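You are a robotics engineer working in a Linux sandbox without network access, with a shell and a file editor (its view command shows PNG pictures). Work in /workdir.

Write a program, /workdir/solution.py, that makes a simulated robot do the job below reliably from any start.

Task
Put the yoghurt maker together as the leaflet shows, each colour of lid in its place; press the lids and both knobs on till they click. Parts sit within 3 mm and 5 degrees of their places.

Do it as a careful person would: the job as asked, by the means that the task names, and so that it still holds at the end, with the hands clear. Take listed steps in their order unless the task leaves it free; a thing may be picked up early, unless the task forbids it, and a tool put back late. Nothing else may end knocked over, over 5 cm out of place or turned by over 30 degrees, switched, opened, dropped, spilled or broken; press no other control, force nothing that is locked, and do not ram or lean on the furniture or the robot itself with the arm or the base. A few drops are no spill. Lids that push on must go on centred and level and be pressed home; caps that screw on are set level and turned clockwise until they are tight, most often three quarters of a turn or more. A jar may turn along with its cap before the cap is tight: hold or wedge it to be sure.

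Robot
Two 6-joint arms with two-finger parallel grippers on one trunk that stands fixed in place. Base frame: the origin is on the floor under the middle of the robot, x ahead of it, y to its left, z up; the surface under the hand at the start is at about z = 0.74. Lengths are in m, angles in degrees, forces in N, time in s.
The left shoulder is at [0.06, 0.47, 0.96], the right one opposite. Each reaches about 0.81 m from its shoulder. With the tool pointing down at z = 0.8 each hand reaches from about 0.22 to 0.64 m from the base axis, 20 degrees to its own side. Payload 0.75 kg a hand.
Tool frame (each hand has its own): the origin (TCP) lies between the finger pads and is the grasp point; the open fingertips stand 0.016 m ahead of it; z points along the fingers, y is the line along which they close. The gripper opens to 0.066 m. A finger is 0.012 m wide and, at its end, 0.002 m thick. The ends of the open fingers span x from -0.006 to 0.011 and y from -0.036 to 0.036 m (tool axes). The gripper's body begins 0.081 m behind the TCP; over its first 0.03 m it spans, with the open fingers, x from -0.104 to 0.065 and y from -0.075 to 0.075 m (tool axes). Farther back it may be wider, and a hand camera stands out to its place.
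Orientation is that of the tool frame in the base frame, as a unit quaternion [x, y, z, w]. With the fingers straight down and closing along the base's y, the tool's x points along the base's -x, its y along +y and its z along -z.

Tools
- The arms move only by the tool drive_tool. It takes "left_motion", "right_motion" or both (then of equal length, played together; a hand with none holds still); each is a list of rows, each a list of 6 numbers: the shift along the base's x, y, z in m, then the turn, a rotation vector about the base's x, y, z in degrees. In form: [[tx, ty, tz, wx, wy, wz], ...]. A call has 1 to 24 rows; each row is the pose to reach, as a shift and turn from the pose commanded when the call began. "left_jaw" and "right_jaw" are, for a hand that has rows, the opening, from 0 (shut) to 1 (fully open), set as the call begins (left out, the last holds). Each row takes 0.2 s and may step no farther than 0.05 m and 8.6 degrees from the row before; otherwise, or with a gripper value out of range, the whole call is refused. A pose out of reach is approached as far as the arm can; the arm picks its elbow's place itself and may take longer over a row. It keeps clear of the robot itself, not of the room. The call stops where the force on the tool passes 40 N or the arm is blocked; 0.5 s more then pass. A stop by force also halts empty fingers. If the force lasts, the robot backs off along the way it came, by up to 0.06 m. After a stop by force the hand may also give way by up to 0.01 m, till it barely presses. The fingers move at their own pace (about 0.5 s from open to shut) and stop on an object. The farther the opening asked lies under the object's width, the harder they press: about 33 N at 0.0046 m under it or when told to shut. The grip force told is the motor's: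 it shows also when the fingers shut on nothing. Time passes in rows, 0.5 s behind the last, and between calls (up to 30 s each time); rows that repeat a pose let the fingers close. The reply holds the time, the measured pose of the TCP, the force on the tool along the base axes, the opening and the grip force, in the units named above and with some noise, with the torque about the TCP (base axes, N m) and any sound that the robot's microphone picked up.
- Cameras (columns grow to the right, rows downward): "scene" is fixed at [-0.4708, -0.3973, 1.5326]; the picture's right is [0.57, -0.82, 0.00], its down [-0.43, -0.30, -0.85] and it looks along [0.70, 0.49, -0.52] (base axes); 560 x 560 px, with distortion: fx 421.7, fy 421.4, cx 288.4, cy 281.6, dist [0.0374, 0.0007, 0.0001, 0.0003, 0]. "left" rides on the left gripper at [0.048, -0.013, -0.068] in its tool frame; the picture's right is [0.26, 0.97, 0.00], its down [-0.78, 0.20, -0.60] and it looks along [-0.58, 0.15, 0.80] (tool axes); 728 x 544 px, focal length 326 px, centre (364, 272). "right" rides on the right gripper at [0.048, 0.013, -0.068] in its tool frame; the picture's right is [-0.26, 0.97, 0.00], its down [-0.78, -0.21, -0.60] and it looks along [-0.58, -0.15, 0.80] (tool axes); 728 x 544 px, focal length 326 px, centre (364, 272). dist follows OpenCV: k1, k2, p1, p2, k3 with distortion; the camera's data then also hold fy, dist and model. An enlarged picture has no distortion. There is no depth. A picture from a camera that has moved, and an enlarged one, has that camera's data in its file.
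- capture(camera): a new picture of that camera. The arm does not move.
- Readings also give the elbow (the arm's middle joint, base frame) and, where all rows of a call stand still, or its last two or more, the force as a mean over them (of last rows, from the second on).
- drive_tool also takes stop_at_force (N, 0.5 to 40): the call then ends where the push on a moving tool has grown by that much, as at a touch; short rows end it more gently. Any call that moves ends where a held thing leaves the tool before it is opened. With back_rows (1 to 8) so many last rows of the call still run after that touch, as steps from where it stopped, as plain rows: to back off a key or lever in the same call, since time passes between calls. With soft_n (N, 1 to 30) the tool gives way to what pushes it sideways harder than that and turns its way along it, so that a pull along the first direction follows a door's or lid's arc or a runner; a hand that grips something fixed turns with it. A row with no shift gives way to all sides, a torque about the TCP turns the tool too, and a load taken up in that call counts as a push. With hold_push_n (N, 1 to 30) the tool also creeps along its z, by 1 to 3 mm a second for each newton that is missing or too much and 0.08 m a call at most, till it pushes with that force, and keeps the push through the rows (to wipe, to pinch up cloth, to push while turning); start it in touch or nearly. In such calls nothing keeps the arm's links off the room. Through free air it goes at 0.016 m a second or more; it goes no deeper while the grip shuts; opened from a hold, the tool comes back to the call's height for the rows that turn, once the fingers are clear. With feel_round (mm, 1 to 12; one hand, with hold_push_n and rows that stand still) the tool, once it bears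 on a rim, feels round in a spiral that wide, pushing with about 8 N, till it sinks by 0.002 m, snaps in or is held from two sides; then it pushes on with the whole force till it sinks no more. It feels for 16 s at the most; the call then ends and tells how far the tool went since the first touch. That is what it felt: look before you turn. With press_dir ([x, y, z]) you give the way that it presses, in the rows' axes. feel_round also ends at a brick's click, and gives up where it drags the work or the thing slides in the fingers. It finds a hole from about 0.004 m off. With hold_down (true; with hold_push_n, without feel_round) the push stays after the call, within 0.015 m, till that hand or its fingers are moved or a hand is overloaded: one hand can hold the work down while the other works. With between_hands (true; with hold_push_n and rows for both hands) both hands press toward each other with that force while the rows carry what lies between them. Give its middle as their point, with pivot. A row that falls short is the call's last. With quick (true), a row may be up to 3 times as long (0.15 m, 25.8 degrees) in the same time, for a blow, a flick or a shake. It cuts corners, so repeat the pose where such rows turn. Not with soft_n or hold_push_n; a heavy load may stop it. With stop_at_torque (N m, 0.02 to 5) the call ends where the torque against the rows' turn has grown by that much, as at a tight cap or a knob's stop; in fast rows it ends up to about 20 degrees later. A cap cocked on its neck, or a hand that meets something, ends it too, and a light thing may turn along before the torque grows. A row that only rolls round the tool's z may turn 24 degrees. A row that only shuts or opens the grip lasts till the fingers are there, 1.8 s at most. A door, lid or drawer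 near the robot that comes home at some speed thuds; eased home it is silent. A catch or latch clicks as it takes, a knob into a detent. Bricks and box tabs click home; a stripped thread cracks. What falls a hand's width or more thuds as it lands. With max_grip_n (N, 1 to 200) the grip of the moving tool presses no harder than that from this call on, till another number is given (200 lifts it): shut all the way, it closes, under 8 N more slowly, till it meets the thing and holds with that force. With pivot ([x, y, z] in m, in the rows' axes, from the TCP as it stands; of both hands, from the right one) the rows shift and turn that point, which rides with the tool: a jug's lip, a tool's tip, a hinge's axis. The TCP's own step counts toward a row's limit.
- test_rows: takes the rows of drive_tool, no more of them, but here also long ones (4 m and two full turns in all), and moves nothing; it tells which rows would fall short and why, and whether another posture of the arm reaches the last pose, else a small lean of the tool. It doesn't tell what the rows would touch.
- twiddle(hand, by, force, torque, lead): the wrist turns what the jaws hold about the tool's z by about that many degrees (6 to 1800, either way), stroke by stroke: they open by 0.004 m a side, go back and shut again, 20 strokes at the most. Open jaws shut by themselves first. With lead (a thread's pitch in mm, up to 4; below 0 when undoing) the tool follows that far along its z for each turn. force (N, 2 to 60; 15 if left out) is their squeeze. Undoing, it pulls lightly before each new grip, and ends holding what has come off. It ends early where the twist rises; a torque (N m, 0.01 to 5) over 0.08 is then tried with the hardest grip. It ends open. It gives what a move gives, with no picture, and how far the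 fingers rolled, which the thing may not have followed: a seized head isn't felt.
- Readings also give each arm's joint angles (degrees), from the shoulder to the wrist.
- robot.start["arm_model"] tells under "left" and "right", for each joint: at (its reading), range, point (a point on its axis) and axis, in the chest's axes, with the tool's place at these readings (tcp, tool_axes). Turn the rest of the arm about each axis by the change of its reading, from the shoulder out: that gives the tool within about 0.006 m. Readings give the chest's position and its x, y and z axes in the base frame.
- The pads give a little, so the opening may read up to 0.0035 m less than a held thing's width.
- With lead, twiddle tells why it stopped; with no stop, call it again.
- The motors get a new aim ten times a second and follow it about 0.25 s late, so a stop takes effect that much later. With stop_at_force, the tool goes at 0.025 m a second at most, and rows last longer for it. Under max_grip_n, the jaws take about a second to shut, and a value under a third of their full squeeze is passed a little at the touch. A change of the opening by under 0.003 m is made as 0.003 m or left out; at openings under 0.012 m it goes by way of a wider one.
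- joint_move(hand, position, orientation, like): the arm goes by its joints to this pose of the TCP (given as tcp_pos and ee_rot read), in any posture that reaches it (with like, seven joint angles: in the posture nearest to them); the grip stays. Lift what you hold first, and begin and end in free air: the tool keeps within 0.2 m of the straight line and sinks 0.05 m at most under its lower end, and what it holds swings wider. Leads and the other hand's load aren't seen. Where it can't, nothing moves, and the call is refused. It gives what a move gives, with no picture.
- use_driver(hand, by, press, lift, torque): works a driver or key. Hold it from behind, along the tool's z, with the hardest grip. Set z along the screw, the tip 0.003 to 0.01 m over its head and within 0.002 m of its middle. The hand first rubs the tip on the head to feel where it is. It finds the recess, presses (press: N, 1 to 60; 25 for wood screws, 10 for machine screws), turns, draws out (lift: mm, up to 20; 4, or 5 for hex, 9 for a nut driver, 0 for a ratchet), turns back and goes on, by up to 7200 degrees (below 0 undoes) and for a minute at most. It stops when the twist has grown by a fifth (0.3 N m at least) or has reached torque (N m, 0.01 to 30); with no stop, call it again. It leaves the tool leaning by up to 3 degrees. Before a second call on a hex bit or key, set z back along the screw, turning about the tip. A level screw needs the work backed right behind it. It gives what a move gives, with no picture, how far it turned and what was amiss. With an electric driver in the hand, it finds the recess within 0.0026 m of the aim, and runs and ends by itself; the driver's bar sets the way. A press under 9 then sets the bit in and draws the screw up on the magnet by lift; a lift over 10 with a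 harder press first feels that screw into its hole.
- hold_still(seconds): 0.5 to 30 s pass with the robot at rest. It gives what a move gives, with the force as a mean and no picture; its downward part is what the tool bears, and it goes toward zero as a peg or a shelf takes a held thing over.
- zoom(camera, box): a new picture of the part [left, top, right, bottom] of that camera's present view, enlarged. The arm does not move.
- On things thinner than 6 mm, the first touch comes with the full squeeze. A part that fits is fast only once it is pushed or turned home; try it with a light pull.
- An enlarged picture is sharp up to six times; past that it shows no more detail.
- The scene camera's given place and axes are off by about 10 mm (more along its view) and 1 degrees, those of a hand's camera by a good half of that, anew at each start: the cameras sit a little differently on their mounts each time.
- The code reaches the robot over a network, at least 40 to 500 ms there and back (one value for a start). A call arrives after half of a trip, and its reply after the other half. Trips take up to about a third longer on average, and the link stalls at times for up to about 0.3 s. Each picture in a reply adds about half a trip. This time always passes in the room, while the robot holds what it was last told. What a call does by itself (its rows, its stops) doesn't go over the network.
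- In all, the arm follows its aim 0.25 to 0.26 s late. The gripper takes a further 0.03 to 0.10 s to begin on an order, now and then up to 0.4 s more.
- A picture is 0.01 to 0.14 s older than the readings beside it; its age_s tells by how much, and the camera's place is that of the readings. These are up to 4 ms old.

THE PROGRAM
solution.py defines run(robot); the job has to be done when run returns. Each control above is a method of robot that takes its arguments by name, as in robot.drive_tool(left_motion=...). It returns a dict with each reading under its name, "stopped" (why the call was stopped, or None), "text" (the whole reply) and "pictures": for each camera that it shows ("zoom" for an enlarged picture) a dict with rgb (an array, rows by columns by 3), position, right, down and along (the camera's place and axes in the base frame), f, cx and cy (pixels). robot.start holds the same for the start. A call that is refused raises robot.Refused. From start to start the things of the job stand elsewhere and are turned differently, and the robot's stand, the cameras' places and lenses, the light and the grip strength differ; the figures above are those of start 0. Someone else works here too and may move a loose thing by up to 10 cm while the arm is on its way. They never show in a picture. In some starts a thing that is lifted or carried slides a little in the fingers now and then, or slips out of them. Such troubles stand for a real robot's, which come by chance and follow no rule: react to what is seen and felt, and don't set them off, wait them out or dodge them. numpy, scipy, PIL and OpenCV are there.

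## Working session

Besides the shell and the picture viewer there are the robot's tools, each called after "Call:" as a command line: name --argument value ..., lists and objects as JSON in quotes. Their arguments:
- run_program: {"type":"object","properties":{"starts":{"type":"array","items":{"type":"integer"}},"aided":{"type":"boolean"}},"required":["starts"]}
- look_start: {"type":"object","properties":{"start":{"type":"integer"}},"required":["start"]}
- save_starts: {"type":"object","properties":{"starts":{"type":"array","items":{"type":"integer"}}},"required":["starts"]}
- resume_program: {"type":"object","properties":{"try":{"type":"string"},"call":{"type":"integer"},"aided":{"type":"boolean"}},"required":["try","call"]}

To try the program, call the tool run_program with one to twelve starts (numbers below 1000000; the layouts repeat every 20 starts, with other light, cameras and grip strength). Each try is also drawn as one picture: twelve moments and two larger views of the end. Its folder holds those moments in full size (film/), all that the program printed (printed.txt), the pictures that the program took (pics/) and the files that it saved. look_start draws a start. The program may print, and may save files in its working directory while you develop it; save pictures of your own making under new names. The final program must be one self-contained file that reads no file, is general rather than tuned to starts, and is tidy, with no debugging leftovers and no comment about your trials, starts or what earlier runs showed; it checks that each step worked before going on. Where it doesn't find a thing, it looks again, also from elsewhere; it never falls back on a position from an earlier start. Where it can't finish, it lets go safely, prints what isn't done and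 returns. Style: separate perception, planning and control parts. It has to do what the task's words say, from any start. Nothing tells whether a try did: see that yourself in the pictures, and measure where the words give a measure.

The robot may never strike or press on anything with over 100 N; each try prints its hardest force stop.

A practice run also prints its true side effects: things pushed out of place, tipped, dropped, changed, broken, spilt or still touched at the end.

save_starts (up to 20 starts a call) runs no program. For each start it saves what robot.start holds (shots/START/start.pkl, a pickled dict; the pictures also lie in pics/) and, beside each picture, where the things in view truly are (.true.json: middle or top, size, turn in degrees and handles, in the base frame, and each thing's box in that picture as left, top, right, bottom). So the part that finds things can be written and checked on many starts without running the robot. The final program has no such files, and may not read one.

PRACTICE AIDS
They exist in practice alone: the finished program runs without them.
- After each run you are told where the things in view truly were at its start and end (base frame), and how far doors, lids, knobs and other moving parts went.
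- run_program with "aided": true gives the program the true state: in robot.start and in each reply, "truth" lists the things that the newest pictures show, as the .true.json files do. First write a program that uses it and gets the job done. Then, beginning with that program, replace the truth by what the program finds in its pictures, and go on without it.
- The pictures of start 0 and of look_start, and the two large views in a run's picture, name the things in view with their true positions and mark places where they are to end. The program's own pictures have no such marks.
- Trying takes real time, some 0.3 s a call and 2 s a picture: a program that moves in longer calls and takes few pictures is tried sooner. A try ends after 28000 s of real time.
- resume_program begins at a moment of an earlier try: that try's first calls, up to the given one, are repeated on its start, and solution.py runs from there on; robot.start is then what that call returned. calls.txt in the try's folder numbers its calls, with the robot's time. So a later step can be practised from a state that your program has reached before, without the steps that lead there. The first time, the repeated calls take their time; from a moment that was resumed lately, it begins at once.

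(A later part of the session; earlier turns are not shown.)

```bash
cd /workdir && ls -la . src exp dev w runs | head -120 && wc -l src/*.py
```

```text
.:
total 104
drwxr-xr-x 11 agent agent  4096 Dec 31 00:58 .
drwxr-xr-x 22 root  root   4096 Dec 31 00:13 ..
drwxr-xr-x  2 agent agent  4096 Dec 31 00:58 __pycache__
drwxr-xr-x  2 agent agent  4096 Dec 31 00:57 dev
drwxr-xr-x  2 agent agent  4096 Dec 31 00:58 exp
drwxr-xr-x  2 agent agent  4096 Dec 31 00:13 pics
drwxr-xr-x  9 agent agent  4096 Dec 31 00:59 runs
drwxr-xr-x 22 agent agent  4096 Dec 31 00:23 shots
-rw-r--r--  1 agent agent 56071 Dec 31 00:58 solution.py
drwxr-xr-x  2 agent agent  4096 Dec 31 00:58 src
drwxr-xr-x  3 agent agent  4096 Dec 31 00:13 start0
drwxr-xr-x  2 agent agent  4096 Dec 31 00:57 w

dev:
total 16
drwxr-xr-x  2 agent agent 4096 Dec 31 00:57 .
drwxr-xr-x 11 agent agent 4096 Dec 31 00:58 ..
-rwxr-xr-x  1 agent agent  197 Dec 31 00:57 build.sh
-rw-r--r--  1 agent agent 2268 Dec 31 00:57 harness.py

exp:
total 36
drwxr-xr-x  2 agent agent 4096 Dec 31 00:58 .
drwxr-xr-x 11 agent agent 4096 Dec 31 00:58 ..
-rw-r--r--  1 agent agent 4060 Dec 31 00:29 base.py
-rw-r--r--  1 agent agent 1657 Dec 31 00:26 e1.py
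-rw-r--r--  1 agent agent  499 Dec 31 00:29 e2.py
-rw-r--r--  1 agent agent  508 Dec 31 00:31 e3.py
-rw-r--r--  1 agent agent 2245 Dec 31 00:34 e4.py
-rw-r--r--  1 agent agent 1667 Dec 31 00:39 e5.py
-rw-r--r--  1 agent agent 1189 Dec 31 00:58 t1.py

runs:
total 36
drwxr-xr-x  9 agent agent 4096 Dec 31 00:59 .
drwxr-xr-x 11 agent agent 4096 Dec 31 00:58 ..
drwxr-xr-x  4 agent agent 4096 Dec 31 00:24 002_start0
drwxr-xr-x  4 agent agent 4096 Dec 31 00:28 003_start0
drwxr-xr-x  4 agent agent 4096 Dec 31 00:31 004_start0
drwxr-xr-x  4 agent agent 4096 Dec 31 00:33 005_start1
drwxr-xr-x  4 agent agent 4096 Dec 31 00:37 006_start8
drwxr-xr-x  4 agent agent 4096 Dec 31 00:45 007_start8
drwxr-xr-x  4 agent agent 4096 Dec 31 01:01 008_start0

src:
total 88
drwxr-xr-x  2 agent agent  4096 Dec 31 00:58 .
drwxr-xr-x 11 agent agent  4096 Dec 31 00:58 ..
-rw-r--r--  1 agent agent   195 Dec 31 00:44 00_head.py
-rw-r--r--  1 agent agent  2489 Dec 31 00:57 10_geometry.py
-rw-r--r--  1 agent agent  4370 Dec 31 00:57 20_shapes.py
-rw-r--r--  1 agent agent  5501 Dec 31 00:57 22_parts.py
-rw-r--r--  1 agent agent  5467 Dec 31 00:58 25_model.py
-rw-r--r--  1 agent agent 10130 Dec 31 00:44 30_fit.py
-rw-r--r--  1 agent agent  6130 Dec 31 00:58 32_find.py
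-rw-r--r--  1 agent agent  3299 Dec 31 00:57 35_calibration.py
-rw-r--r--  1 agent agent  4020 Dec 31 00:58 40_world.py
-rw-r--r--  1 agent agent  1665 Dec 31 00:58 45_plan.py
-rw-r--r--  1 agent agent  4252 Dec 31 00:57 60_arm.py
-rw-r--r--  1 agent agent  5096 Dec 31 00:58 70_survey.py

w:
total 38200
drwxr-xr-x  2 agent agent    4096 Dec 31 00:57 .
drwxr-xr-x 11 agent agent    4096 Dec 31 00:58 ..
-rw-r--r--  1 agent agent 4336113 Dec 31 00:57 a.png
-rw-r--r--  1 agent agent     669 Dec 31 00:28 an1.py
-rw-r--r--  1 agent agent    1034 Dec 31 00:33 an2.py
-rw-r--r--  1 agent agent 3110522 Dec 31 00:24 b.png
-rw-r--r--  1 agent agent   10518 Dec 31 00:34 ba1.pkl
-rw-r--r--  1 agent agent    4843 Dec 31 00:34 ba1.py
-rw-r--r--  1 agent agent    7051 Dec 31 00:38 ba2.pkl
-rw-r--r--  1 agent agent    3367 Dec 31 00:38 ba2.py
-rw-r--r--  1 agent agent    1510 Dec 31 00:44 cal1.py
-rw-r--r--  1 agent agent    2239 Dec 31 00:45 cal2.py
-rw-r--r--  1 agent agent     779 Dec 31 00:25 chk.py
-rw-r--r--  1 agent agent     937 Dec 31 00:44 core.py
-rw-r--r--  1 agent agent     957 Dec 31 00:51 fing.py
-rw-r--r--  1 agent agent    2743 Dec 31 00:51 fing2.py
-rw-r--r--  1 agent agent    1430 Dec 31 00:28 kin.py
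-rw-r--r--  1 agent agent    1734 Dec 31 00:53 leaf.py
-rw-r--r--  1 agent agent 6358823 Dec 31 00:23 m0.png
-rw-r--r--  1 agent agent 6331239 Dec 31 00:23 m12.png
-rw-r--r--  1 agent agent 6498470 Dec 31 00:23 m16.png
-rw-r--r--  1 agent agent 6217722 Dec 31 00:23 m4.png
-rw-r--r--  1 agent agent 6123486 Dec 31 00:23 m8.png
-rw-r--r--  1 agent agent    4786 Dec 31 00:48 meas.py
-rw-r--r--  1 agent agent    1181 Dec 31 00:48 meas2.py
-rw-r--r--  1 agent agent     696 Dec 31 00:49 meas3.py
-rw-r--r--  1 agent agent    1412 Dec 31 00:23 mont.py
-rw-r--r--  1 agent agent     558 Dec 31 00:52 play.py
-rw-r--r--  1 agent agent    2351 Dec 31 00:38 prof.py
-rw-r--r--  1 agent agent    1192 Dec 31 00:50 reach.py
-rw-r--r--  1 agent agent     535 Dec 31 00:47 show.py
-rw-r--r--  1 agent agent     754 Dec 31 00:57 t1.py
-rw-r--r--  1 agent agent    1023 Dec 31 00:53 top.py
-rw-r--r--  1 agent agent    2246 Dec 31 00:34 vis.py
    9 src/00_head.py
   96 src/10_geometry.py
   86 src/20_shapes.py
  117 src/22_parts.py
  121 src/25_model.py
  204 src/30_fit.py
  121 src/32_find.py
   75 src/35_calibration.py
   92 src/40_world.py
   32 src/45_plan.py
   96 src/60_arm.py
  108 src/70_survey.py
 1157 total
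```

```bash
cd /workdir && cat src/00_head.py src/10_geometry.py src/20_shapes.py src/22_parts.py
```

```text
"""Assembles the yoghurt maker."""

from dataclasses import dataclass, field

import cv2
import numpy as np
from scipy.optimize import least_squares
from scipy.spatial.transform import Rotation

# ---------------------------------------------------------------------------
# Geometry. A pose is a 4 x 4 matrix; lengths are in m, angles in radians.
# ---------------------------------------------------------------------------

MM = 1e-3
DEG = np.pi / 180
UP = np.array([0.0, 0.0, 1.0])


def turn(vector):
    """Rotation matrix (or matrices) of a rotation vector."""
    return Rotation.from_rotvec(vector).as_matrix()


def turn_vector(matrix):
    return Rotation.from_matrix(matrix).as_rotvec()


def pose_of(position=(0, 0, 0), rotation=None):
    pose = np.eye(4)
    pose[:3, 3] = position
    if rotation is not None:
        pose[:3, :3] = rotation
    return pose


def inverse(pose):
    return pose_of(-pose[:3, :3].T @ pose[:3, 3], pose[:3, :3].T)


def carry(pose, points):
    """Points of the pose's frame, in the outer frame."""
    return np.asarray(points, float) @ pose[:3, :3].T + pose[:3, 3]


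def shifted(pose, shift):
    moved = pose.copy()
    moved[..., :3, 3] += shift
    return moved


def twisted(pose, twist, pivot):
    """The pose turned by twist[3:] about the pivot, then shifted by twist[:3]."""
    spin = turn(twist[3:])
    return pose_of(pivot + spin @ (pose[:3, 3] - pivot) + twist[:3], spin @ pose[:3, :3])


def difference(goal, pose):
    """Shift and turn that lead from a pose to the goal; also for stacks of poses."""
    spin = goal[..., :3, :3] @ np.swapaxes(pose[..., :3, :3], -1, -2)
    return np.concatenate([(goal - pose)[..., :3, 3], turn_vector(spin)], axis=-1)


def between(start, goal, share):
    return twisted(start, share * difference(goal, start), start[:3, 3])


def standing(position, yaw=0.0):
    return pose_of(position, turn(yaw * UP))


def unit(vectors):
    return vectors / np.maximum(np.linalg.norm(vectors, axis=-1, keepdims=True), 1e-12)


def flat(vector):
    return np.asarray(vector) * [1, 1, 0]


def length(vector):
    return float(np.linalg.norm(vector))


def level(angle):
    """Horizontal unit vector with this bearing."""
    return np.array([np.cos(angle), np.sin(angle), 0.0])


def bearing(vector):
    return float(np.arctan2(vector[1], vector[0]))


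def wrapped(angle):
    return (angle + np.pi) % (2 * np.pi) - np.pi


def aligning(start, end):
    """Rotation vector of the shortest turn from one unit vector to another."""
    axis = np.cross(start, end)
    return unit(axis) * np.arctan2(length(axis), start @ end)


def tilt_of(pose):
    return length(aligning(pose[:3, 2], UP))


# ---------------------------------------------------------------------------
# The things of the job, as solids of revolution with their foot at z = 0.
# ---------------------------------------------------------------------------


class Shape:
    """What a thing shows to a camera and what it hides.

    rings:  x, y, r, z, near, far: a round edge; near and far are the signs of the change in
            lightness going outward across it, on the camera's side and beyond (0: either).
    sides:  x, y, r, z0, z1: a cylinder, seen as two straight outlines.
    solids: x, y, inner r, outer r, z0, z1: a tube that hides what is behind it.
    lines:  x0, y0, z0, x1, y1, z1: a straight edge.
    """

    def __init__(self, rings=(), sides=(), solids=(), lines=(), scale=MM):
        self.rings = np.reshape(rings, (-1, 6)) * ([scale] * 4 + [1, 1])
        self.sides = np.reshape(sides, (-1, 5)) * scale
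        self.solids = np.reshape(solids, (-1, 6)) * scale
        self.lines = np.reshape(lines, (-1, 6)) * scale

    def at(self, offset):
        x, y, z = offset
        return Shape(self.rings + [x, y, 0, z, 0, 0], self.sides + [x, y, 0, z, z],
                     self.solids + [x, y, 0, 0, z, z], self.lines + [x, y, z] * 2, scale=1)

    def __add__(self, other):
        return Shape(*(np.vstack([getattr(self, name), getattr(other, name)])
                       for name in ("rings", "sides", "solids", "lines")), scale=1)

    def blank(self):
        """The same solid without edges."""
        return Shape(solids=self.solids, scale=1)

    def edge_points(self, eye, step):
        """Points on the edges, `step` radians apart as seen from the eye, with the edge's
        direction, the direction outward across it and the expected sign."""
        found = []

        def add(points, along, outward, sign):
            sight = unit(points - eye)
            swept = np.cumsum(np.r_[0.5 * step, np.linalg.norm(np.diff(sight, axis=0), axis=1)])
            keep = np.flatnonzero(np.diff(np.floor(swept / step)) > 0)
            found.append([np.broadcast_to(v, points.shape)[keep] for v in (points, along, outward)]
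                         + [np.broadcast_to(sign, len(points))[keep]])

        def count(size, place):
            return int(np.clip(3 * size / (step * length(place - eye)), 8, 2000))

        for x, y, r, z, near, far in self.rings:
            centre = np.array([x, y, z])
            angle = np.linspace(0, 2 * np.pi, count(2 * np.pi * r, centre))
            outward = np.c_[np.cos(angle), np.sin(angle), 0 * angle]
            facing = outward @ (eye - centre) > r
            add(centre + r * outward, np.cross(UP, outward), outward, np.where(facing, near, far))
        for x, y, r, z0, z1 in self.sides:
            toward = eye[:2] - [x, y]
            if length(toward) > 1.05 * r:
                heights = np.linspace(z0, z1, count(z1 - z0, np.array([x, y, z0])))
                for hand in (-1, 1):
                    outward = level(bearing(toward) + hand * np.arccos(r / length(toward)))
                    add([x, y, 0] + r * outward + np.outer(heights, UP), UP, outward, 0)
        for start, end in self.lines.reshape(-1, 2, 3):
            along = unit(end - start)
            add(np.linspace(start, end, count(length(end - start), start)), along,
                unit(np.cross(along, start - eye)), 0)
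        return [np.concatenate(column) for column in zip(*found)]

    def hides(self, eye, points, margin=-0.2 * MM):
        """Which points lie behind the solids, grown by the margin."""
        ray = points - eye
        run = ray[:, 0] ** 2 + ray[:, 1] ** 2 + 1e-12
        rise = np.where(np.abs(ray[:, 2]) < 1e-9, 1e-9, ray[:, 2])
        hidden = np.zeros(len(points), bool)
        for x, y, inner, outer, z0, z1 in self.solids:
            offset = eye[:2] - [x, y]
            slope = ray[:, :2] @ offset
            ends = np.clip((np.array([[z0 - margin], [z1 + margin]]) - eye[2]) / rise, 0, 1)
            first, last = ends.min(0), ends.max(0)
            stops = np.array([np.clip(-slope / run, first, last), first, last])
            square = run * stops ** 2 + 2 * slope * stops + offset @ offset
            hidden |= ((last > first) & (square[0] < (outer + margin) ** 2)
                       & (square.max(0) > max(inner - margin, 0) ** 2 * (inner > 0)))
        return hidden


def rings(*edges):
    return [(0, 0, r, z, 0, 0) for r, z in edges]


def turned_part(edges, drums, bore=0):
    """A round part from its visible edges (r, z) and its drums (r, z0, z1), in mm."""
    return Shape(rings(*edges), [(0, 0, *drum) for drum in drums if drum[2] - drum[1] > 5],
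                 [(0, 0, bore, *drum) for drum in drums])


@dataclass(frozen=True, eq=False)
class Kind:
    """A sort of loose part."""

    name: str
    shape: Shape
    radius: float
    height: float
    rim: tuple              # r and z of the edge by which it is sought
    width: float            # between the fingers
    tips: float             # height over its foot down to which the fingertips reach
    lead: float             # how far it goes into or over what takes it
    push: float             # N with which it is pressed home
    clicks: bool


JAR = Kind("jar",
           turned_part([(23, 0.5), (23, 52), (20.75, 60.5), (19.7, 62), (17.75, 62)],
                       [(23, 0, 52), (20.75, 52, 60.5), (19.7, 52, 62)], bore=17.75),
           23 * MM, 62 * MM, (18.7 * MM, 62 * MM), 46 * MM, 36 * MM, 12 * MM, 5, False)
LID = Kind("lid",
           turned_part([(24.5, 0), (24.5, 12), (23.5, 13)], [(24.5, 0, 12), (23.5, 12, 13)]),
           24.5 * MM, 13 * MM, (24.2 * MM, 12 * MM), 49 * MM, 2.5 * MM, 10 * MM, 28, True)
TIMER_KNOB = Kind("timer knob",
                  turned_part([(13.9, 0), (13.9, 15.7), (12.35, 18)],
                              [(13.9, 0, 15.7), (12.35, 15.7, 18)]),
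                  14 * MM, 18 * MM, (13.3 * MM, 16.5 * MM), 27.5 * MM, 4 * MM, 9 * MM, 28, True)
DOME_KNOB = Kind("dome knob",
                 turned_part([(12, 0), (16, 14), (16, 23), (13, 26)],
                             [(12, 0, 14), (16, 14, 23), (13, 23, 26)]),
                 16 * MM, 26 * MM, (15.5 * MM, 23 * MM), 32 * MM, 11 * MM, 10 * MM, 28, True)

DOME_TOP = 59.5 * MM
STUD = turned_part([(12, 0), (4, 0), (3, 10)], [(4, 0, 9), (3, 9, 10)])
DOME = Kind("dome",
            Shape(rings((100.5, 0), (100.5, 57)), [(0, 0, 101, 0, 55)]) + STUD.at(DOME_TOP * UP),
            101 * MM, 69.5 * MM, (101 * MM, 56 * MM), 8 * MM, 61 * MM, 8 * MM, 5, False)

# The base. Its x axis points away from the control box, so that its y points to the left.
SOCKETS = [np.array([0, 0, 30 * MM])] + [65 * MM * level(angle * DEG) + 30 * MM * UP
                                         for angle in (30, 90, 150, 210, 270, 330)]
LID_COLOURS = ["white", "yellow", "red", "yellow", "blue", "red", "blue"]
JAR_SHOULDER = 52 * MM
SHAFT = np.array([-124, 0, 30]) * MM
DOME_SEAT = np.array([0, 0, 48]) * MM
BASE_RADIUS = 103 * MM
LIP = (94.7 * MM, 56 * MM)

SOCKET = Shape(rings=[(0, 0, 23.7, 0, -1, -1), (0, 0, 27, 0, 1, 1), (0, 0, 23.7, 10.2, 0, 0),
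                      (0, 0, 25, 12, 0, 1), (0, 0, 27, 12, -1, 0)],
               solids=[(0, 0, 23.7, 27, -1, 10.2), (0, 0, 25, 27, 10, 12)])
BOWL = Shape(rings=[(0, 0, 93.85, 56, 1, 1), (0, 0, 95.5, 56, -1, 0), (0, 0, 103, 48, 0, 0)],
             solids=[(0, 0, 93.85, 95.5, 0, 56), (0, 0, 93.85, 103, 0, 48)])
CONTROL_BOX = (Shape(rings=[(-124, -28, 3, 30, 1, 1)])
               + turned_part([(3, 8), (2, 9)], [(3, 0, 8)]).at(SHAFT))
BOX_OUTLINE = Shape(lines=[(-147, -38, 27, -147, 38, 27), (-140, 44.5, 27, -98, 44.5, 27),
                           (-140, -44.5, 27, -98, -44.5, 27)])
EMPTY_BASE = sum((SOCKET.at(socket) for socket in SOCKETS), BOWL + CONTROL_BOX)

# The leaflet: x up along its slope, y to the left, z out of its face.
LEAFLET_SIZE = (305 * MM, 420 * MM)
LEAFLET_LEAN = turn([0, -60 * DEG, 0])
LEAFLET = Shape(
    rings=[(78.8, -151.5, 42, 0, 0, 0)]
    + [(78.8 + 26.8 * np.cos(angle), -151.5 + 26.8 * np.sin(angle), 10, 0, 0, 0)
       for angle in np.arange(30, 360, 60) * DEG],
    lines=[(12, y, 0, 275, y, 0) for y in (-100.5, 0, 100.5)]
    + [(5, y, 0, 305, y, 0) for y in (-210, 210)]
    + [(x, -200, 0, x, 200, 0) for x in (5, 143.6, 274.8, 305)])

TABLE = 0.74
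TRAY = 0.746


# The hand, in the tool's frame. Each section of a finger gives z, the span in x, and the span
# in y, counted outward from the plane of the pad.
FINGER = np.array([(16, -1.2, 8.6, 0, 2.2), (-25, -16.2, 16.8, 4, 20.1), (-45, -23.6, 24, 6, 25),
                   (-56, -27, 34, 7, 26), (-78, -20, 24, 7, 26)]) * MM
HAND_BODY = np.array([(-25, 25, -75, 75, -111, -78), (42, 68, -25, 25, -100, -64),
                      (-104, -40, -28, 28, -140, -98)]) * MM
PINCH = np.array([3, 0, 10]) * MM
FULL_OPENING = 66 * MM


def finger_sections(opening):
    """Corners of the fingers: by finger, section and corner."""
    return np.array([[[(x, side * (opening / 2 + y), z) for x in (x0, x1) for y in (y0, y1)]
                      for z, x0, x1, y0, y1 in FINGER] for side in (-1, 1)])


def finger_outlines(opening):
    """The edges of the fingers that a hand's camera sees against the background."""
    lines = []
    for tip, middle, back, *_ in finger_sections(opening):
        lines += [np.r_[tip[0], tip[2]], np.r_[tip[0], back[0]], np.r_[tip[3], middle[3]]]
    return Shape(lines=lines, scale=1)


def hand_points(opening):
    """Points spread over the hand's surface."""
    sections = finger_sections(opening)
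    fingers = np.linspace(sections[:, :-1], sections[:, 1:], 5, endpoint=False)
    boxes = [np.stack(np.meshgrid(np.linspace(x0, x1, 3), np.linspace(y0, y1, 5), [z0, z1]), -1)
             for x0, x1, y0, y1, z0, z1 in HAND_BODY]
    return np.vstack([points.reshape(-1, 3) for points in [fingers] + boxes])
```

```bash
cd /workdir && cat src/25_model.py src/30_fit.py
```

```text
# ---------------------------------------------------------------------------
# An arm's kinematics, and how the true arm differs from its readings.
# ---------------------------------------------------------------------------

JOINTS = [0, 1, 3, 4, 5, 6]


class Chain:
    """The six joints of an arm, as the robot describes them. Works on stacks, too."""

    def __init__(self, start, side):
        model = start["arm_model"][side]
        chest = pose_of(start["chest position"], np.transpose(start["chest axes"]))
        self.rest = np.radians(model["at"])[JOINTS]
        self.limits = np.radians(model["range"])[JOINTS]
        self.points = carry(chest, model["point"])[JOINTS]
        self.axes = unit(np.array(model["axis"])[JOINTS] @ chest[:3, :3].T)
        self.tool = pose_of(carry(chest, model["tcp"]),
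                            turn(turn_vector(chest[:3, :3] @ np.transpose(model["tool_axes"]))))
        self.screws = np.zeros((6, 4, 4))
        self.screws[:, :3, :3] = np.cross(np.eye(3), self.axes[:, None])
        self.screws[:, :3, 3] = np.cross(self.points, self.axes)
        self.shoulder = self.points[1]
        self.wrist = carry(inverse(self.tool), self.points[4])

    def frames(self, joints):
        angles = (joints - self.rest)[..., None, None]
        steps = (np.eye(4) + np.sin(angles) * self.screws
                 + (1 - np.cos(angles)) * (self.screws @ self.screws))
        for k in range(1, 6):
            steps[..., k, :, :] = steps[..., k - 1, :, :] @ steps[..., k, :, :]
        return steps

    def forward(self, joints):
        return self.frames(joints)[..., 5, :, :] @ self.tool

    def solve(self, poses, joints, rounds=30):
        """Joint angles for the poses, by damped Newton steps from the given ones."""
        joints = np.broadcast_to(joints, poses.shape[:-2] + (6,))
        for _ in range(rounds):
            frames = self.frames(joints)
            tool = frames[..., 5, :, :] @ self.tool
            axes = (frames[..., :3, :3] @ self.axes[..., None])[..., 0]
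            points = (frames[..., :3, :3] @ self.points[..., None])[..., 0] + frames[..., :3, 3]
            effects = np.concatenate([np.cross(axes, tool[..., None, :3, 3] - points), axes], -1)
            step = np.linalg.solve(effects @ np.swapaxes(effects, -1, -2) + 1e-5 * np.eye(6),
                                   effects @ difference(poses, tool)[..., None])[..., 0]
            largest = np.abs(step).max(-1, keepdims=True)
            joints = joints + step * 0.3 / np.maximum(largest, 0.3)
            if largest.max() < 1e-6:
                break
        return joints


class ArmModel:
    """True poses of the tool and its camera for the joint angles that the motors read."""

    # Likely sizes of the errors: joint zeros, the camera's shift and turn, the arm's shift.
    LIKELY = np.r_[np.array([2, 1.5, 1.5, 4, 3, 3]) * DEG, np.array([4, 4, 10]) * MM,
                   [0.6 * DEG] * 3, [1 * MM] * 3]
    REACH = (0.21, 0.588)
    WRIST_BEND = 14 * DEG

    def __init__(self, start, side):
        self.chain = Chain(start, side)
        self.mount = inverse(tool_reading(start, side)) @ camera_reading(start["pictures"][side])
        self.errors = np.zeros(len(self.LIKELY))

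    def lens(self):
        """The camera's pose in the tool's frame."""
        return self.mount @ pose_of(self.errors[6:9], turn(self.errors[9:12]))

    def tool(self, joints):
        return shifted(self.chain.forward(joints + self.errors[:6]), self.errors[12:])

    def camera(self, joints):
        return self.tool(joints) @ self.lens()

    def joints_for(self, poses, near):
        zeros = self.errors[:6]
        return self.chain.solve(shifted(poses, -self.errors[12:]), near + zeros) - zeros

    def heading_to(self, point):
        return bearing(point - self.chain.shoulder)

    def stretch(self, poses):
        """Distance of the wrist from the shoulder."""
        wrists = poses[..., :3, :3] @ self.chain.wrist + poses[..., :3, 3]
        return np.linalg.norm(wrists - self.chain.shoulder, axis=-1)

    def reaches(self, poses):
        """Which of a stack of poses the arm takes with ease, its wrist bent downward."""
        chain, stretch = self.chain, self.stretch(poses)
        good = (stretch > self.REACH[0]) & (stretch < self.REACH[1])
        if good.any():
            seed = np.radians([0, 20, 90, 0, 60, 0])
            seed[0] = wrapped(self.heading_to(poses[good, :3, 3].mean(0))
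                              - self.heading_to(chain.forward(seed)[:3, 3]))
            joints = self.joints_for(poses[good], seed)
            room = np.minimum(joints - chain.limits[:, 0], chain.limits[:, 1] - joints).min(1)
            miss = np.abs(difference(poses[good], self.tool(joints))).max(1)
            good[good] = ((miss < 1e-3) & (room > 8 * DEG) & (joints[:, 4] > self.WRIST_BEND)
                          & (np.abs(joints[:, 3]) < 65 * DEG))
        return good


def tool_reading(reply, side):
    return pose_of(reply[f"{side}_tcp_pos"],
                   Rotation.from_quat(reply[f"{side}_ee_rot"]).as_matrix())


def camera_reading(picture):
    axes = np.column_stack([picture["right"], picture["down"], picture["along"]])
    return pose_of(picture["position"], turn(turn_vector(axes)))


def tool_rotation(heading, tilt):
    """Fingers down and closing level, tipped outward along the heading; the camera is inward."""
    return turn(heading * UP) @ turn([0, np.pi - tilt, 0])


# ---------------------------------------------------------------------------
# Perception: pictures, and fitting a shape's edges to them.
# ---------------------------------------------------------------------------


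class View:
    """A picture and the pose of its camera (x right, y down, z along)."""

    def __init__(self, picture, camera):
        self.rgb = picture["rgb"]
        self.height, self.width = self.rgb.shape[:2]
        self.focal = picture["f"]
        self.centre = np.array([picture["cx"], picture["cy"]]) - 0.5
        self.camera = camera
        smooth = cv2.GaussianBlur(self.rgb.astype(np.float32) / 255, (0, 0), 0.8)
        self.lab = cv2.cvtColor(smooth, cv2.COLOR_RGB2Lab)
        self.covered = np.zeros((self.height, self.width), bool)
        self._fields = {}

    @property
    def eye(self):
        return self.camera[:3, 3]

    def project(self, points):
        local = (points - self.eye) @ self.camera[:3, :3]
        return self.centre + self.focal * local[..., :2] / np.maximum(local[..., 2:], 1e-3)

    def rays(self, pixels):
        slopes = (np.asarray(pixels, float) - self.centre) / self.focal
        local = np.concatenate([slopes, np.ones_like(slopes[..., :1])], axis=-1)
        return unit(local @ self.camera[:3, :3].T)

    def on_plane(self, pixels, height):
        rays = self.rays(pixels)
        return self.eye + rays * (height - self.eye[2]) / np.minimum(rays[..., 2:], -1e-3)

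    def look_up(self, image, pixels):
        columns = np.clip(np.rint(pixels[..., 0]), 0, self.width - 1).astype(int)
        rows = np.clip(np.rint(pixels[..., 1]), 0, self.height - 1).astype(int)
        return image[rows, columns]

    def shows(self, pixels, border=5):
        inside = (pixels > border) & (pixels < [self.width - 1 - border, self.height - 1 - border])
        return inside.all(-1) & ~self.look_up(self.covered, pixels)

    def edge_field(self, blur):
        """For each pixel: the lightness gradient and the doubled direction of the colour
        gradient, both levelled to at most one and spread over `blur` pixels."""
        if not self._fields:
            gx, gy = (cv2.Sobel(self.lab, cv2.CV_32F, *order) / 8 for order in ((1, 0), (0, 1)))
            xx, yy, xy = (gx * gx).sum(2), (gy * gy).sum(2), (gx * gy).sum(2)
            strength = np.sqrt(xx + yy)
            floor = 3 * float(np.median(strength)) + 0.3
            light = 1 / (strength + floor)
            colour = light / (strength + 1e-6)
            field = np.dstack([gx[..., 0] * light, gy[..., 0] * light,
                               (xx - yy) * colour, 2 * xy * colour])
            field[self.covered] = 0
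            self._fields[0] = field
        if blur not in self._fields:
            self._fields[blur] = cv2.GaussianBlur(self._fields[0], (0, 0), blur)
        return self._fields[blur]

    def edge_profiles(self, pixels, normals, reach):
        """Offsets along the normals, and the change of colour there over two pixels."""
        offsets = np.arange(-reach - 1.5, reach + 1.51, 0.5)
        sideways = normals[:, ::-1] * [-1, 1]
        colour = 0
        for step in (-1.5, 0, 1.5):
            spots = (pixels + step * sideways)[:, None] + normals[:, None] * offsets[:, None]
            colour = colour + cv2.remap(self.lab, spots.astype(np.float32), None,
                                        cv2.INTER_LINEAR, borderMode=cv2.BORDER_REPLICATE) / 3
        return offsets[2:-2], colour[:, 4:] - colour[:, :-4]


@dataclass
class Fit:
    """A shape's pose in a picture, and how well the picture bears it out."""

    pose: np.ndarray
    support: float          # share of the edge points in view that lie on an edge
    matched: int            # their number
    strain: float           # distance from the expected pose, in standard deviations
    spread: np.ndarray      # covariance of the shift of the shape's foot and of its turn

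    def good(self, support=0.5, matched=25):
        return self.support >= support and self.matched >= matched


def freedom(pivot, origin, shifts=(0, 0, 0), turns=(0, 0, 0), axes=np.eye(3)):
    """Twists about the origin, one standard deviation each, for shifts along the axes and
    turns about the axes through the pivot."""
    columns = [np.r_[size * axis, 0, 0, 0] for size, axis in zip(shifts, axes.T) if size]
    columns += [size * np.r_[np.cross(axis, origin - pivot), axis]
                for size, axis in zip(turns, axes.T) if size]
    return np.array(columns).T


class EdgeFitter:
    """Finds the pose near an expected one at which a shape's edges lie on the picture's."""

    def __init__(self, view, shape, expected, twists, screens=(), spacing=5):
        self.view, self.shape, self.expected, self.screens = view, shape, expected, screens
        values, vectors = np.linalg.eigh(twists @ twists.T)
        keep = values > 1e-12
        self.twists = vectors[:, keep] * np.sqrt(values[keep])
        self.size = self.twists.shape[1]
        self.step = spacing / view.focal

    def pose(self, x):
        return twisted(self.expected, self.twists @ x, self.expected[:3, 3])

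    def samples(self, x):
        """The visible edge points in the shape's frame, their pixels, normals and signs."""
        view, pose = self.view, self.pose(x)
        eye = carry(inverse(pose), view.eye)
        local, along, outward, sign = self.shape.edge_points(eye, self.step)
        points = carry(pose, local)
        pixels = view.project(points)
        seen = view.shows(pixels) & ((points - view.eye) @ view.camera[:3, 2] > 0.02)
        seen &= ~self.shape.hides(eye, local)
        for shape, place in self.screens:
            back = inverse(place)
            seen &= ~shape.hides(carry(back, view.eye), carry(back, points), 1.2 * MM)
        tangents = unit(view.project(carry(pose, local + 1e-5 * along)) - pixels)
        normals = tangents[:, ::-1] * [-1, 1]
        out = view.project(carry(pose, local + 1e-5 * outward)) - pixels
        normals *= np.where((normals * out).sum(1) < 0, -1, 1)[:, None]
        return local[seen], pixels[seen], normals[seen], sign[seen]

    def scores(self, xs, samples, blur):
        """Mean edge evidence under the samples for each row of xs."""
        stride = max(1, len(samples[0]) // 300)
        local, _, normals, sign = (column[::stride] for column in samples)
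        twists = xs @ self.twists.T
        arms = local @ self.expected[:3, :3].T
        points = arms @ turn(twists[:, 3:]).transpose(0, 2, 1)
        points += (self.expected[:3, 3] + twists[:, :3])[:, None]
        nx, ny = normals.T
        either = np.where(sign == 0, 1.0, 0.4)
        weights = np.c_[0.6 * sign * nx, 0.6 * sign * ny,
                        either * (nx * nx - ny * ny), either * 2 * nx * ny]
        field = self.view.look_up(self.view.edge_field(blur), self.view.project(points))
        return np.einsum("knc,nc->k", field, weights.astype(np.float32)) / len(local)

    def search(self, rng, draws):
        """Cross-entropy search from the prior, on ever sharper edge fields."""
        mean, scatter = np.zeros(self.size), np.eye(self.size) * 1.3 ** 2
        for count, blur in zip([4] + [1] * 7, (4, 4, 2.5, 2.5, 1.5, 1.5, 1, 1)):
            samples = self.samples(mean)
            if len(samples[0]) < 6:
                break
            xs = rng.multivariate_normal(mean, scatter, count * draws)
            worth = self.scores(xs, samples, blur) * (1 - 0.006 * (xs ** 2).sum(1))
            best = xs[np.argsort(-worth)[:max(8, draws // 20)]]
            mean = best[:len(best) // 2].mean(0)
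            scatter = 0.7 * np.atleast_2d(np.cov(best.T)) + 0.3 * scatter * 0.5
        return mean

    def matches(self, samples, reach):
        """For each sample: the offset of the nearest strong edge, and whether there is one."""
        _, pixels, normals, sign = samples
        offsets, change = self.view.edge_profiles(pixels, normals, reach)
        strength = np.linalg.norm(change, axis=2) * (change[..., 0] * sign[:, None] >= 0)
        middle = strength[:, 1:-1]
        peak = (middle >= strength[:, :-2]) & (middle > strength[:, 2:]) & (middle > 1.5)
        worth = peak * np.sqrt(middle) * np.exp(-(offsets[1:-1] / reach) ** 2)
        rows, best = np.arange(len(pixels)), worth.argmax(1) + 1
        before, top, after = (strength[rows, best + k] for k in (-1, 0, 1))
        exact = 0.25 * (before - after) / np.minimum(before - 2 * top + after, -1e-6)
        return offsets[best] + np.clip(exact, -0.5, 0.5), worth.max(1) > 0

    def refine(self, x, reaches=(4, 3, 2, 2)):
        """Robust Gauss-Newton steps onto the nearest edges."""
        view, information = self.view, np.eye(self.size)
        for reach in reaches:
            samples = self.samples(x)
            local, pixels, normals, _ = samples
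            if len(local) < 6:
                return Fit(self.expected, 0.0, 0, 0.0, self.twists @ self.twists.T)
            offsets, found = self.matches(samples, reach)
            targets = pixels + normals * offsets[:, None]

            def misses(at):
                return ((view.project(carry(self.pose(at), local)) - targets) * normals).sum(1)

            miss = misses(x)
            slopes = np.array([misses(x + 1e-3 * e) - miss for e in np.eye(self.size)]).T * 1e3
            for _ in range(3):
                weights = found / (1 + (3 * miss / reach) ** 2) ** 2
                information = (slopes.T * weights) @ slopes + np.eye(self.size)
                x = x - np.linalg.solve(information, (slopes.T * weights) @ miss + x)
                miss = misses(x)
        on_edge = found & (np.abs(miss) < 0.9)
        spread = self.twists @ np.linalg.inv(information) @ self.twists.T
        return Fit(self.pose(x), float(on_edge.mean()), int(on_edge.sum()), length(x), spread)

    def fit(self, tries=2, draws=250):
        rng = np.random.default_rng(0)
        starts = [np.zeros(self.size)] + [self.search(rng, draws) for _ in range(tries)]
        fits = [self.refine(x) for x in starts]
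        return max(fits, key=lambda fit: fit.matched * fit.support * (1 - 0.006 * fit.strain ** 2))
```

```bash
cd /workdir && cat src/32_find.py src/35_calibration.py
```

```text
# ---------------------------------------------------------------------------
# Perception: finding things anywhere in a picture.
# ---------------------------------------------------------------------------


def finger_mask(view, tool, opening, margin):
    """The pixels that the fingers cover, with a margin in pixels."""
    mask = np.zeros((view.height, view.width), np.uint8)
    for sections in finger_sections(opening):
        for piece in zip(sections[:-1], sections[1:]):
            corners = carry(tool, np.vstack(piece))
            points = np.linspace(corners[:, None], corners[None], 9).reshape(-1, 3)
            points = points[(points - view.eye) @ view.camera[:3, 2] > 2 * MM]
            if len(points):
                cv2.fillConvexPoly(mask, cv2.convexHull(view.project(points).astype(np.int32)), 1)
    return cv2.dilate(mask, np.ones((2 * margin + 1,) * 2, np.uint8)) > 0


def find_fingers(picture, lens):
    """The camera's pose in the tool's frame, and the fit of the open fingers that gives it."""
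    view = View(picture, lens)
    twists = freedom(view.eye, np.zeros(3), ArmModel.LIKELY[6:9], ArmModel.LIKELY[9:12],
                     lens[:3, :3])
    fit = EdgeFitter(view, finger_outlines(FULL_OPENING), np.eye(4), twists).fit(6, 600)
    return inverse(fit.pose) @ lens, fit


class Overhead:
    """A picture spread out on a level plane, with rows along x and columns along y."""

    CELL = 1.5 * MM
    GRID = np.stack(np.meshgrid(np.arange(0.14, 0.92, CELL), np.arange(-0.68, 0.68, CELL),
                                indexing="ij"), axis=-1).astype(np.float32)

    def __init__(self, view, height):
        points = np.dstack([self.GRID, np.full(self.GRID.shape[:2], height, np.float32)])
        pixels = view.project(points).astype(np.float32)
        steep = unit(view.eye - points)[..., 2] > 0.35
        self.seen = view.shows(pixels) & steep
        self.lab = cv2.remap(view.lab, pixels, None, cv2.INTER_LINEAR)
        self._directions = None

    def directions(self):
        """Doubled direction of the colour gradient, levelled to at most one."""
        if self._directions is None:
            gx, gy = (cv2.Sobel(self.lab, cv2.CV_32F, *order) / 8 for order in ((0, 1), (1, 0)))
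            xx, yy, xy = (gx * gx).sum(2), (gy * gy).sum(2), (gx * gy).sum(2)
            strength = np.sqrt(xx + yy)
            weight = self.seen / ((strength + 1e-6) * (strength + 1.5))
            self._directions = [(xx - yy) * weight, 2 * xy * weight]
        return self._directions

    def ring_evidence(self, radius, width):
        """For a ring about each cell: its edge evidence, and the share of it in view."""
        reach = int((radius + 2 * width) / self.CELL) + 1
        dx, dy = np.mgrid[-reach:reach + 1, -reach:reach + 1] * self.CELL
        band = np.exp(-0.5 * ((np.hypot(dx, dy) - radius) / width) ** 2)
        band /= band.sum()
        angle = 2 * np.arctan2(dy, dx)

        def gather(image, kernel):
            return cv2.filter2D(image.astype(np.float32), -1, kernel,
                                borderType=cv2.BORDER_CONSTANT)

        along, across = self.directions()
        return (gather(along, band * np.cos(angle)) + gather(across, band * np.sin(angle)),
                gather(self.seen, band))


def ring_centres(views, rim, floor, count, width=1.2 * MM):
    """The feet of the things that best show this rim, (r, z), standing on the floor."""
    radius, height = rim
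    evidence, share = np.sum([Overhead(view, floor + height).ring_evidence(radius, width)
                              for view in views], axis=0)
    worth = evidence / (share + 0.5)
    window = np.ones((int(min(radius, 0.03) / Overhead.CELL) | 1,) * 2, np.uint8)
    cells = np.argwhere((worth == cv2.dilate(worth, window)) & (worth > 0.05))
    cells = cells[np.argsort(-worth[tuple(cells.T)])[:count]]
    return [np.r_[Overhead.GRID[tuple(cell)], floor] for cell in cells]


def find_base(view, shape, shake):
    """Fit of the base wherever it stands; `shake` is how far the camera may be off: (m, rad)."""
    fits = []
    for foot in ring_centres([view], LIP, TABLE, 2, width=2 * MM + shake[0] / 2):
        twists = np.hstack([freedom(foot, foot, [shake[0] + 3 * MM] * 2 + [shake[0]],
                                    [shake[1], shake[1], 7 * DEG])])
        for yaw in (0, -20 * DEG, 20 * DEG):
            fits.append(EdgeFitter(view, shape, standing(foot, yaw), twists).fit(2, 500))
            if fits[-1].good(0.65, 300):
                return fits[-1]
    return max(fits, key=lambda fit: fit.support * fit.matched, default=None)


def box_side(views, pose):
    """The base's pose, turned by sixths so that its control box is where the pictures show it."""
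    def evidence(candidate):
        twists = freedom(pose[:3, 3], pose[:3, 3], [0.7 * MM] * 3)
        return sum(EdgeFitter(view, BOX_OUTLINE + CONTROL_BOX + BOWL.blank(), candidate, twists)
                   .fit(0).matched for view in views)

    return max((pose @ standing(0, sixth * 60 * DEG) for sixth in range(6)), key=evidence)


def find_leaflet(views, behind):
    """The leaflet's pose, sought on a grid about the point `behind` and then fitted."""
    expected = pose_of(behind, LEAFLET_LEAN)
    twists = freedom(behind, behind, [0.05, 0.08, 0], [0, 0, 7 * DEG])
    fitters = [EdgeFitter(view, LEAFLET, expected, twists, spacing=12) for view in views]
    samples = [fitter.samples(np.zeros(3)) for fitter in fitters]
    steps = np.stack(np.meshgrid(np.arange(-2, 2.01, 0.1), np.arange(-2, 2.01, 0.1),
                                 np.arange(-2, 2.01, 0.4)), axis=-1).reshape(-1, 3)
    xs = np.linalg.lstsq(fitters[0].twists, twists @ steps.T, rcond=None)[0].T
    worth = sum(len(seen[0]) * fitter.scores(xs, seen, 2.5)
                for fitter, seen in zip(fitters, samples) if len(seen[0]))
    best = fitters[0].pose(xs[np.argmax(worth)])
    twists = freedom(best[:3, 3], best[:3, 3], [4 * MM, 4 * MM, 1 * MM], [0, 0, 1.5 * DEG])
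    return max((EdgeFitter(view, LEAFLET, best, twists).fit(1) for view in views),
               key=lambda fit: fit.matched)


# ---------------------------------------------------------------------------
# Perception: learning the arms' errors from pictures of the base.
# ---------------------------------------------------------------------------


def whitening(spread, shift, angle):
    """Matrix that scales a pose's error to standard deviations, given a floor to its spread."""
    floor = np.diag(np.repeat([shift, angle], 3) ** 2)
    return np.linalg.inv(np.linalg.cholesky(spread + floor))


class Calibration:
    """Joint estimate of both arms' errors and of the places where the base has stood."""

    LIKELY_STAND = np.array([0.1, 0.1, 0.3 * MM, 30 * DEG])

    def __init__(self, models):
        self.models = list(models)
        self.stands = []
        self.sightings = []
        self.lenses = {}
        self.values = np.zeros(len(self.models) * len(ArmModel.LIKELY))
        self.spread = np.eye(len(self.values))

    def apply(self, values):
        """Sets the models' errors; gives the base's pose at each stand."""
        errors, moves = np.split(values, [len(self.models) * len(ArmModel.LIKELY)])
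        for model, error in zip(self.models, errors.reshape(len(self.models), -1)):
            model.errors = error * ArmModel.LIKELY
        return [twisted(stand, np.r_[move[:3], 0, 0, move[3]], stand[:3, 3])
                for stand, move in zip(self.stands, moves.reshape(-1, 4) * self.LIKELY_STAND)]

    def base(self):
        return self.apply(self.values)[-1]

    def misses(self, values):
        stands, misses = self.apply(values), [values]
        for model, joints, seen, stand, scale in self.sightings:
            miss = scale @ difference(model.camera(joints) @ seen, stands[stand])
            misses.append(miss / (1 + (miss @ miss / 30) ** 2) ** 0.2)
        for model, (lens, scale) in self.lenses.items():
            misses.append(scale @ difference(model.lens() @ inverse(lens), np.eye(4)))
        return np.concatenate(misses)

    def solve(self):
        result = least_squares(self.misses, self.values, method="lm")
        self.values = result.x
        self.spread = np.linalg.inv(result.jac.T @ result.jac)
        self.apply(self.values)

    def add_fingers(self, model, lens, fit):
        self.lenses[model] = (lens, whitening(4 * fit.spread, 0.3 * MM, 0.4 * DEG))
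        self.solve()

    def add_stand(self, pose):
        self.stands.append(standing(np.r_[pose[:2, 3], TABLE], bearing(pose[:3, 0])))
        self.values = np.r_[self.values, np.zeros(4)]

    def add_sighting(self, model, joints, view, fit):
        self.sightings.append((model, joints, inverse(view.camera) @ fit.pose, len(self.stands) - 1,
                               whitening(4 * fit.spread, 0.3 * MM, 0.1 * DEG)))
        self.solve()

    def doubts(self, model, joints):
        """Twists, one standard deviation each, by which the base may seem out of place in a
        picture taken with these joint angles."""
        base, camera = self.base(), model.camera(joints)
        twists = []
        for step in np.linalg.cholesky(self.spread).T * 0.01:
            other = self.apply(self.values + step)[-1]
            twists.append(difference(camera @ inverse(model.camera(joints)) @ other, base) * 100)
        self.apply(self.values)
        return np.transpose(twists)
```

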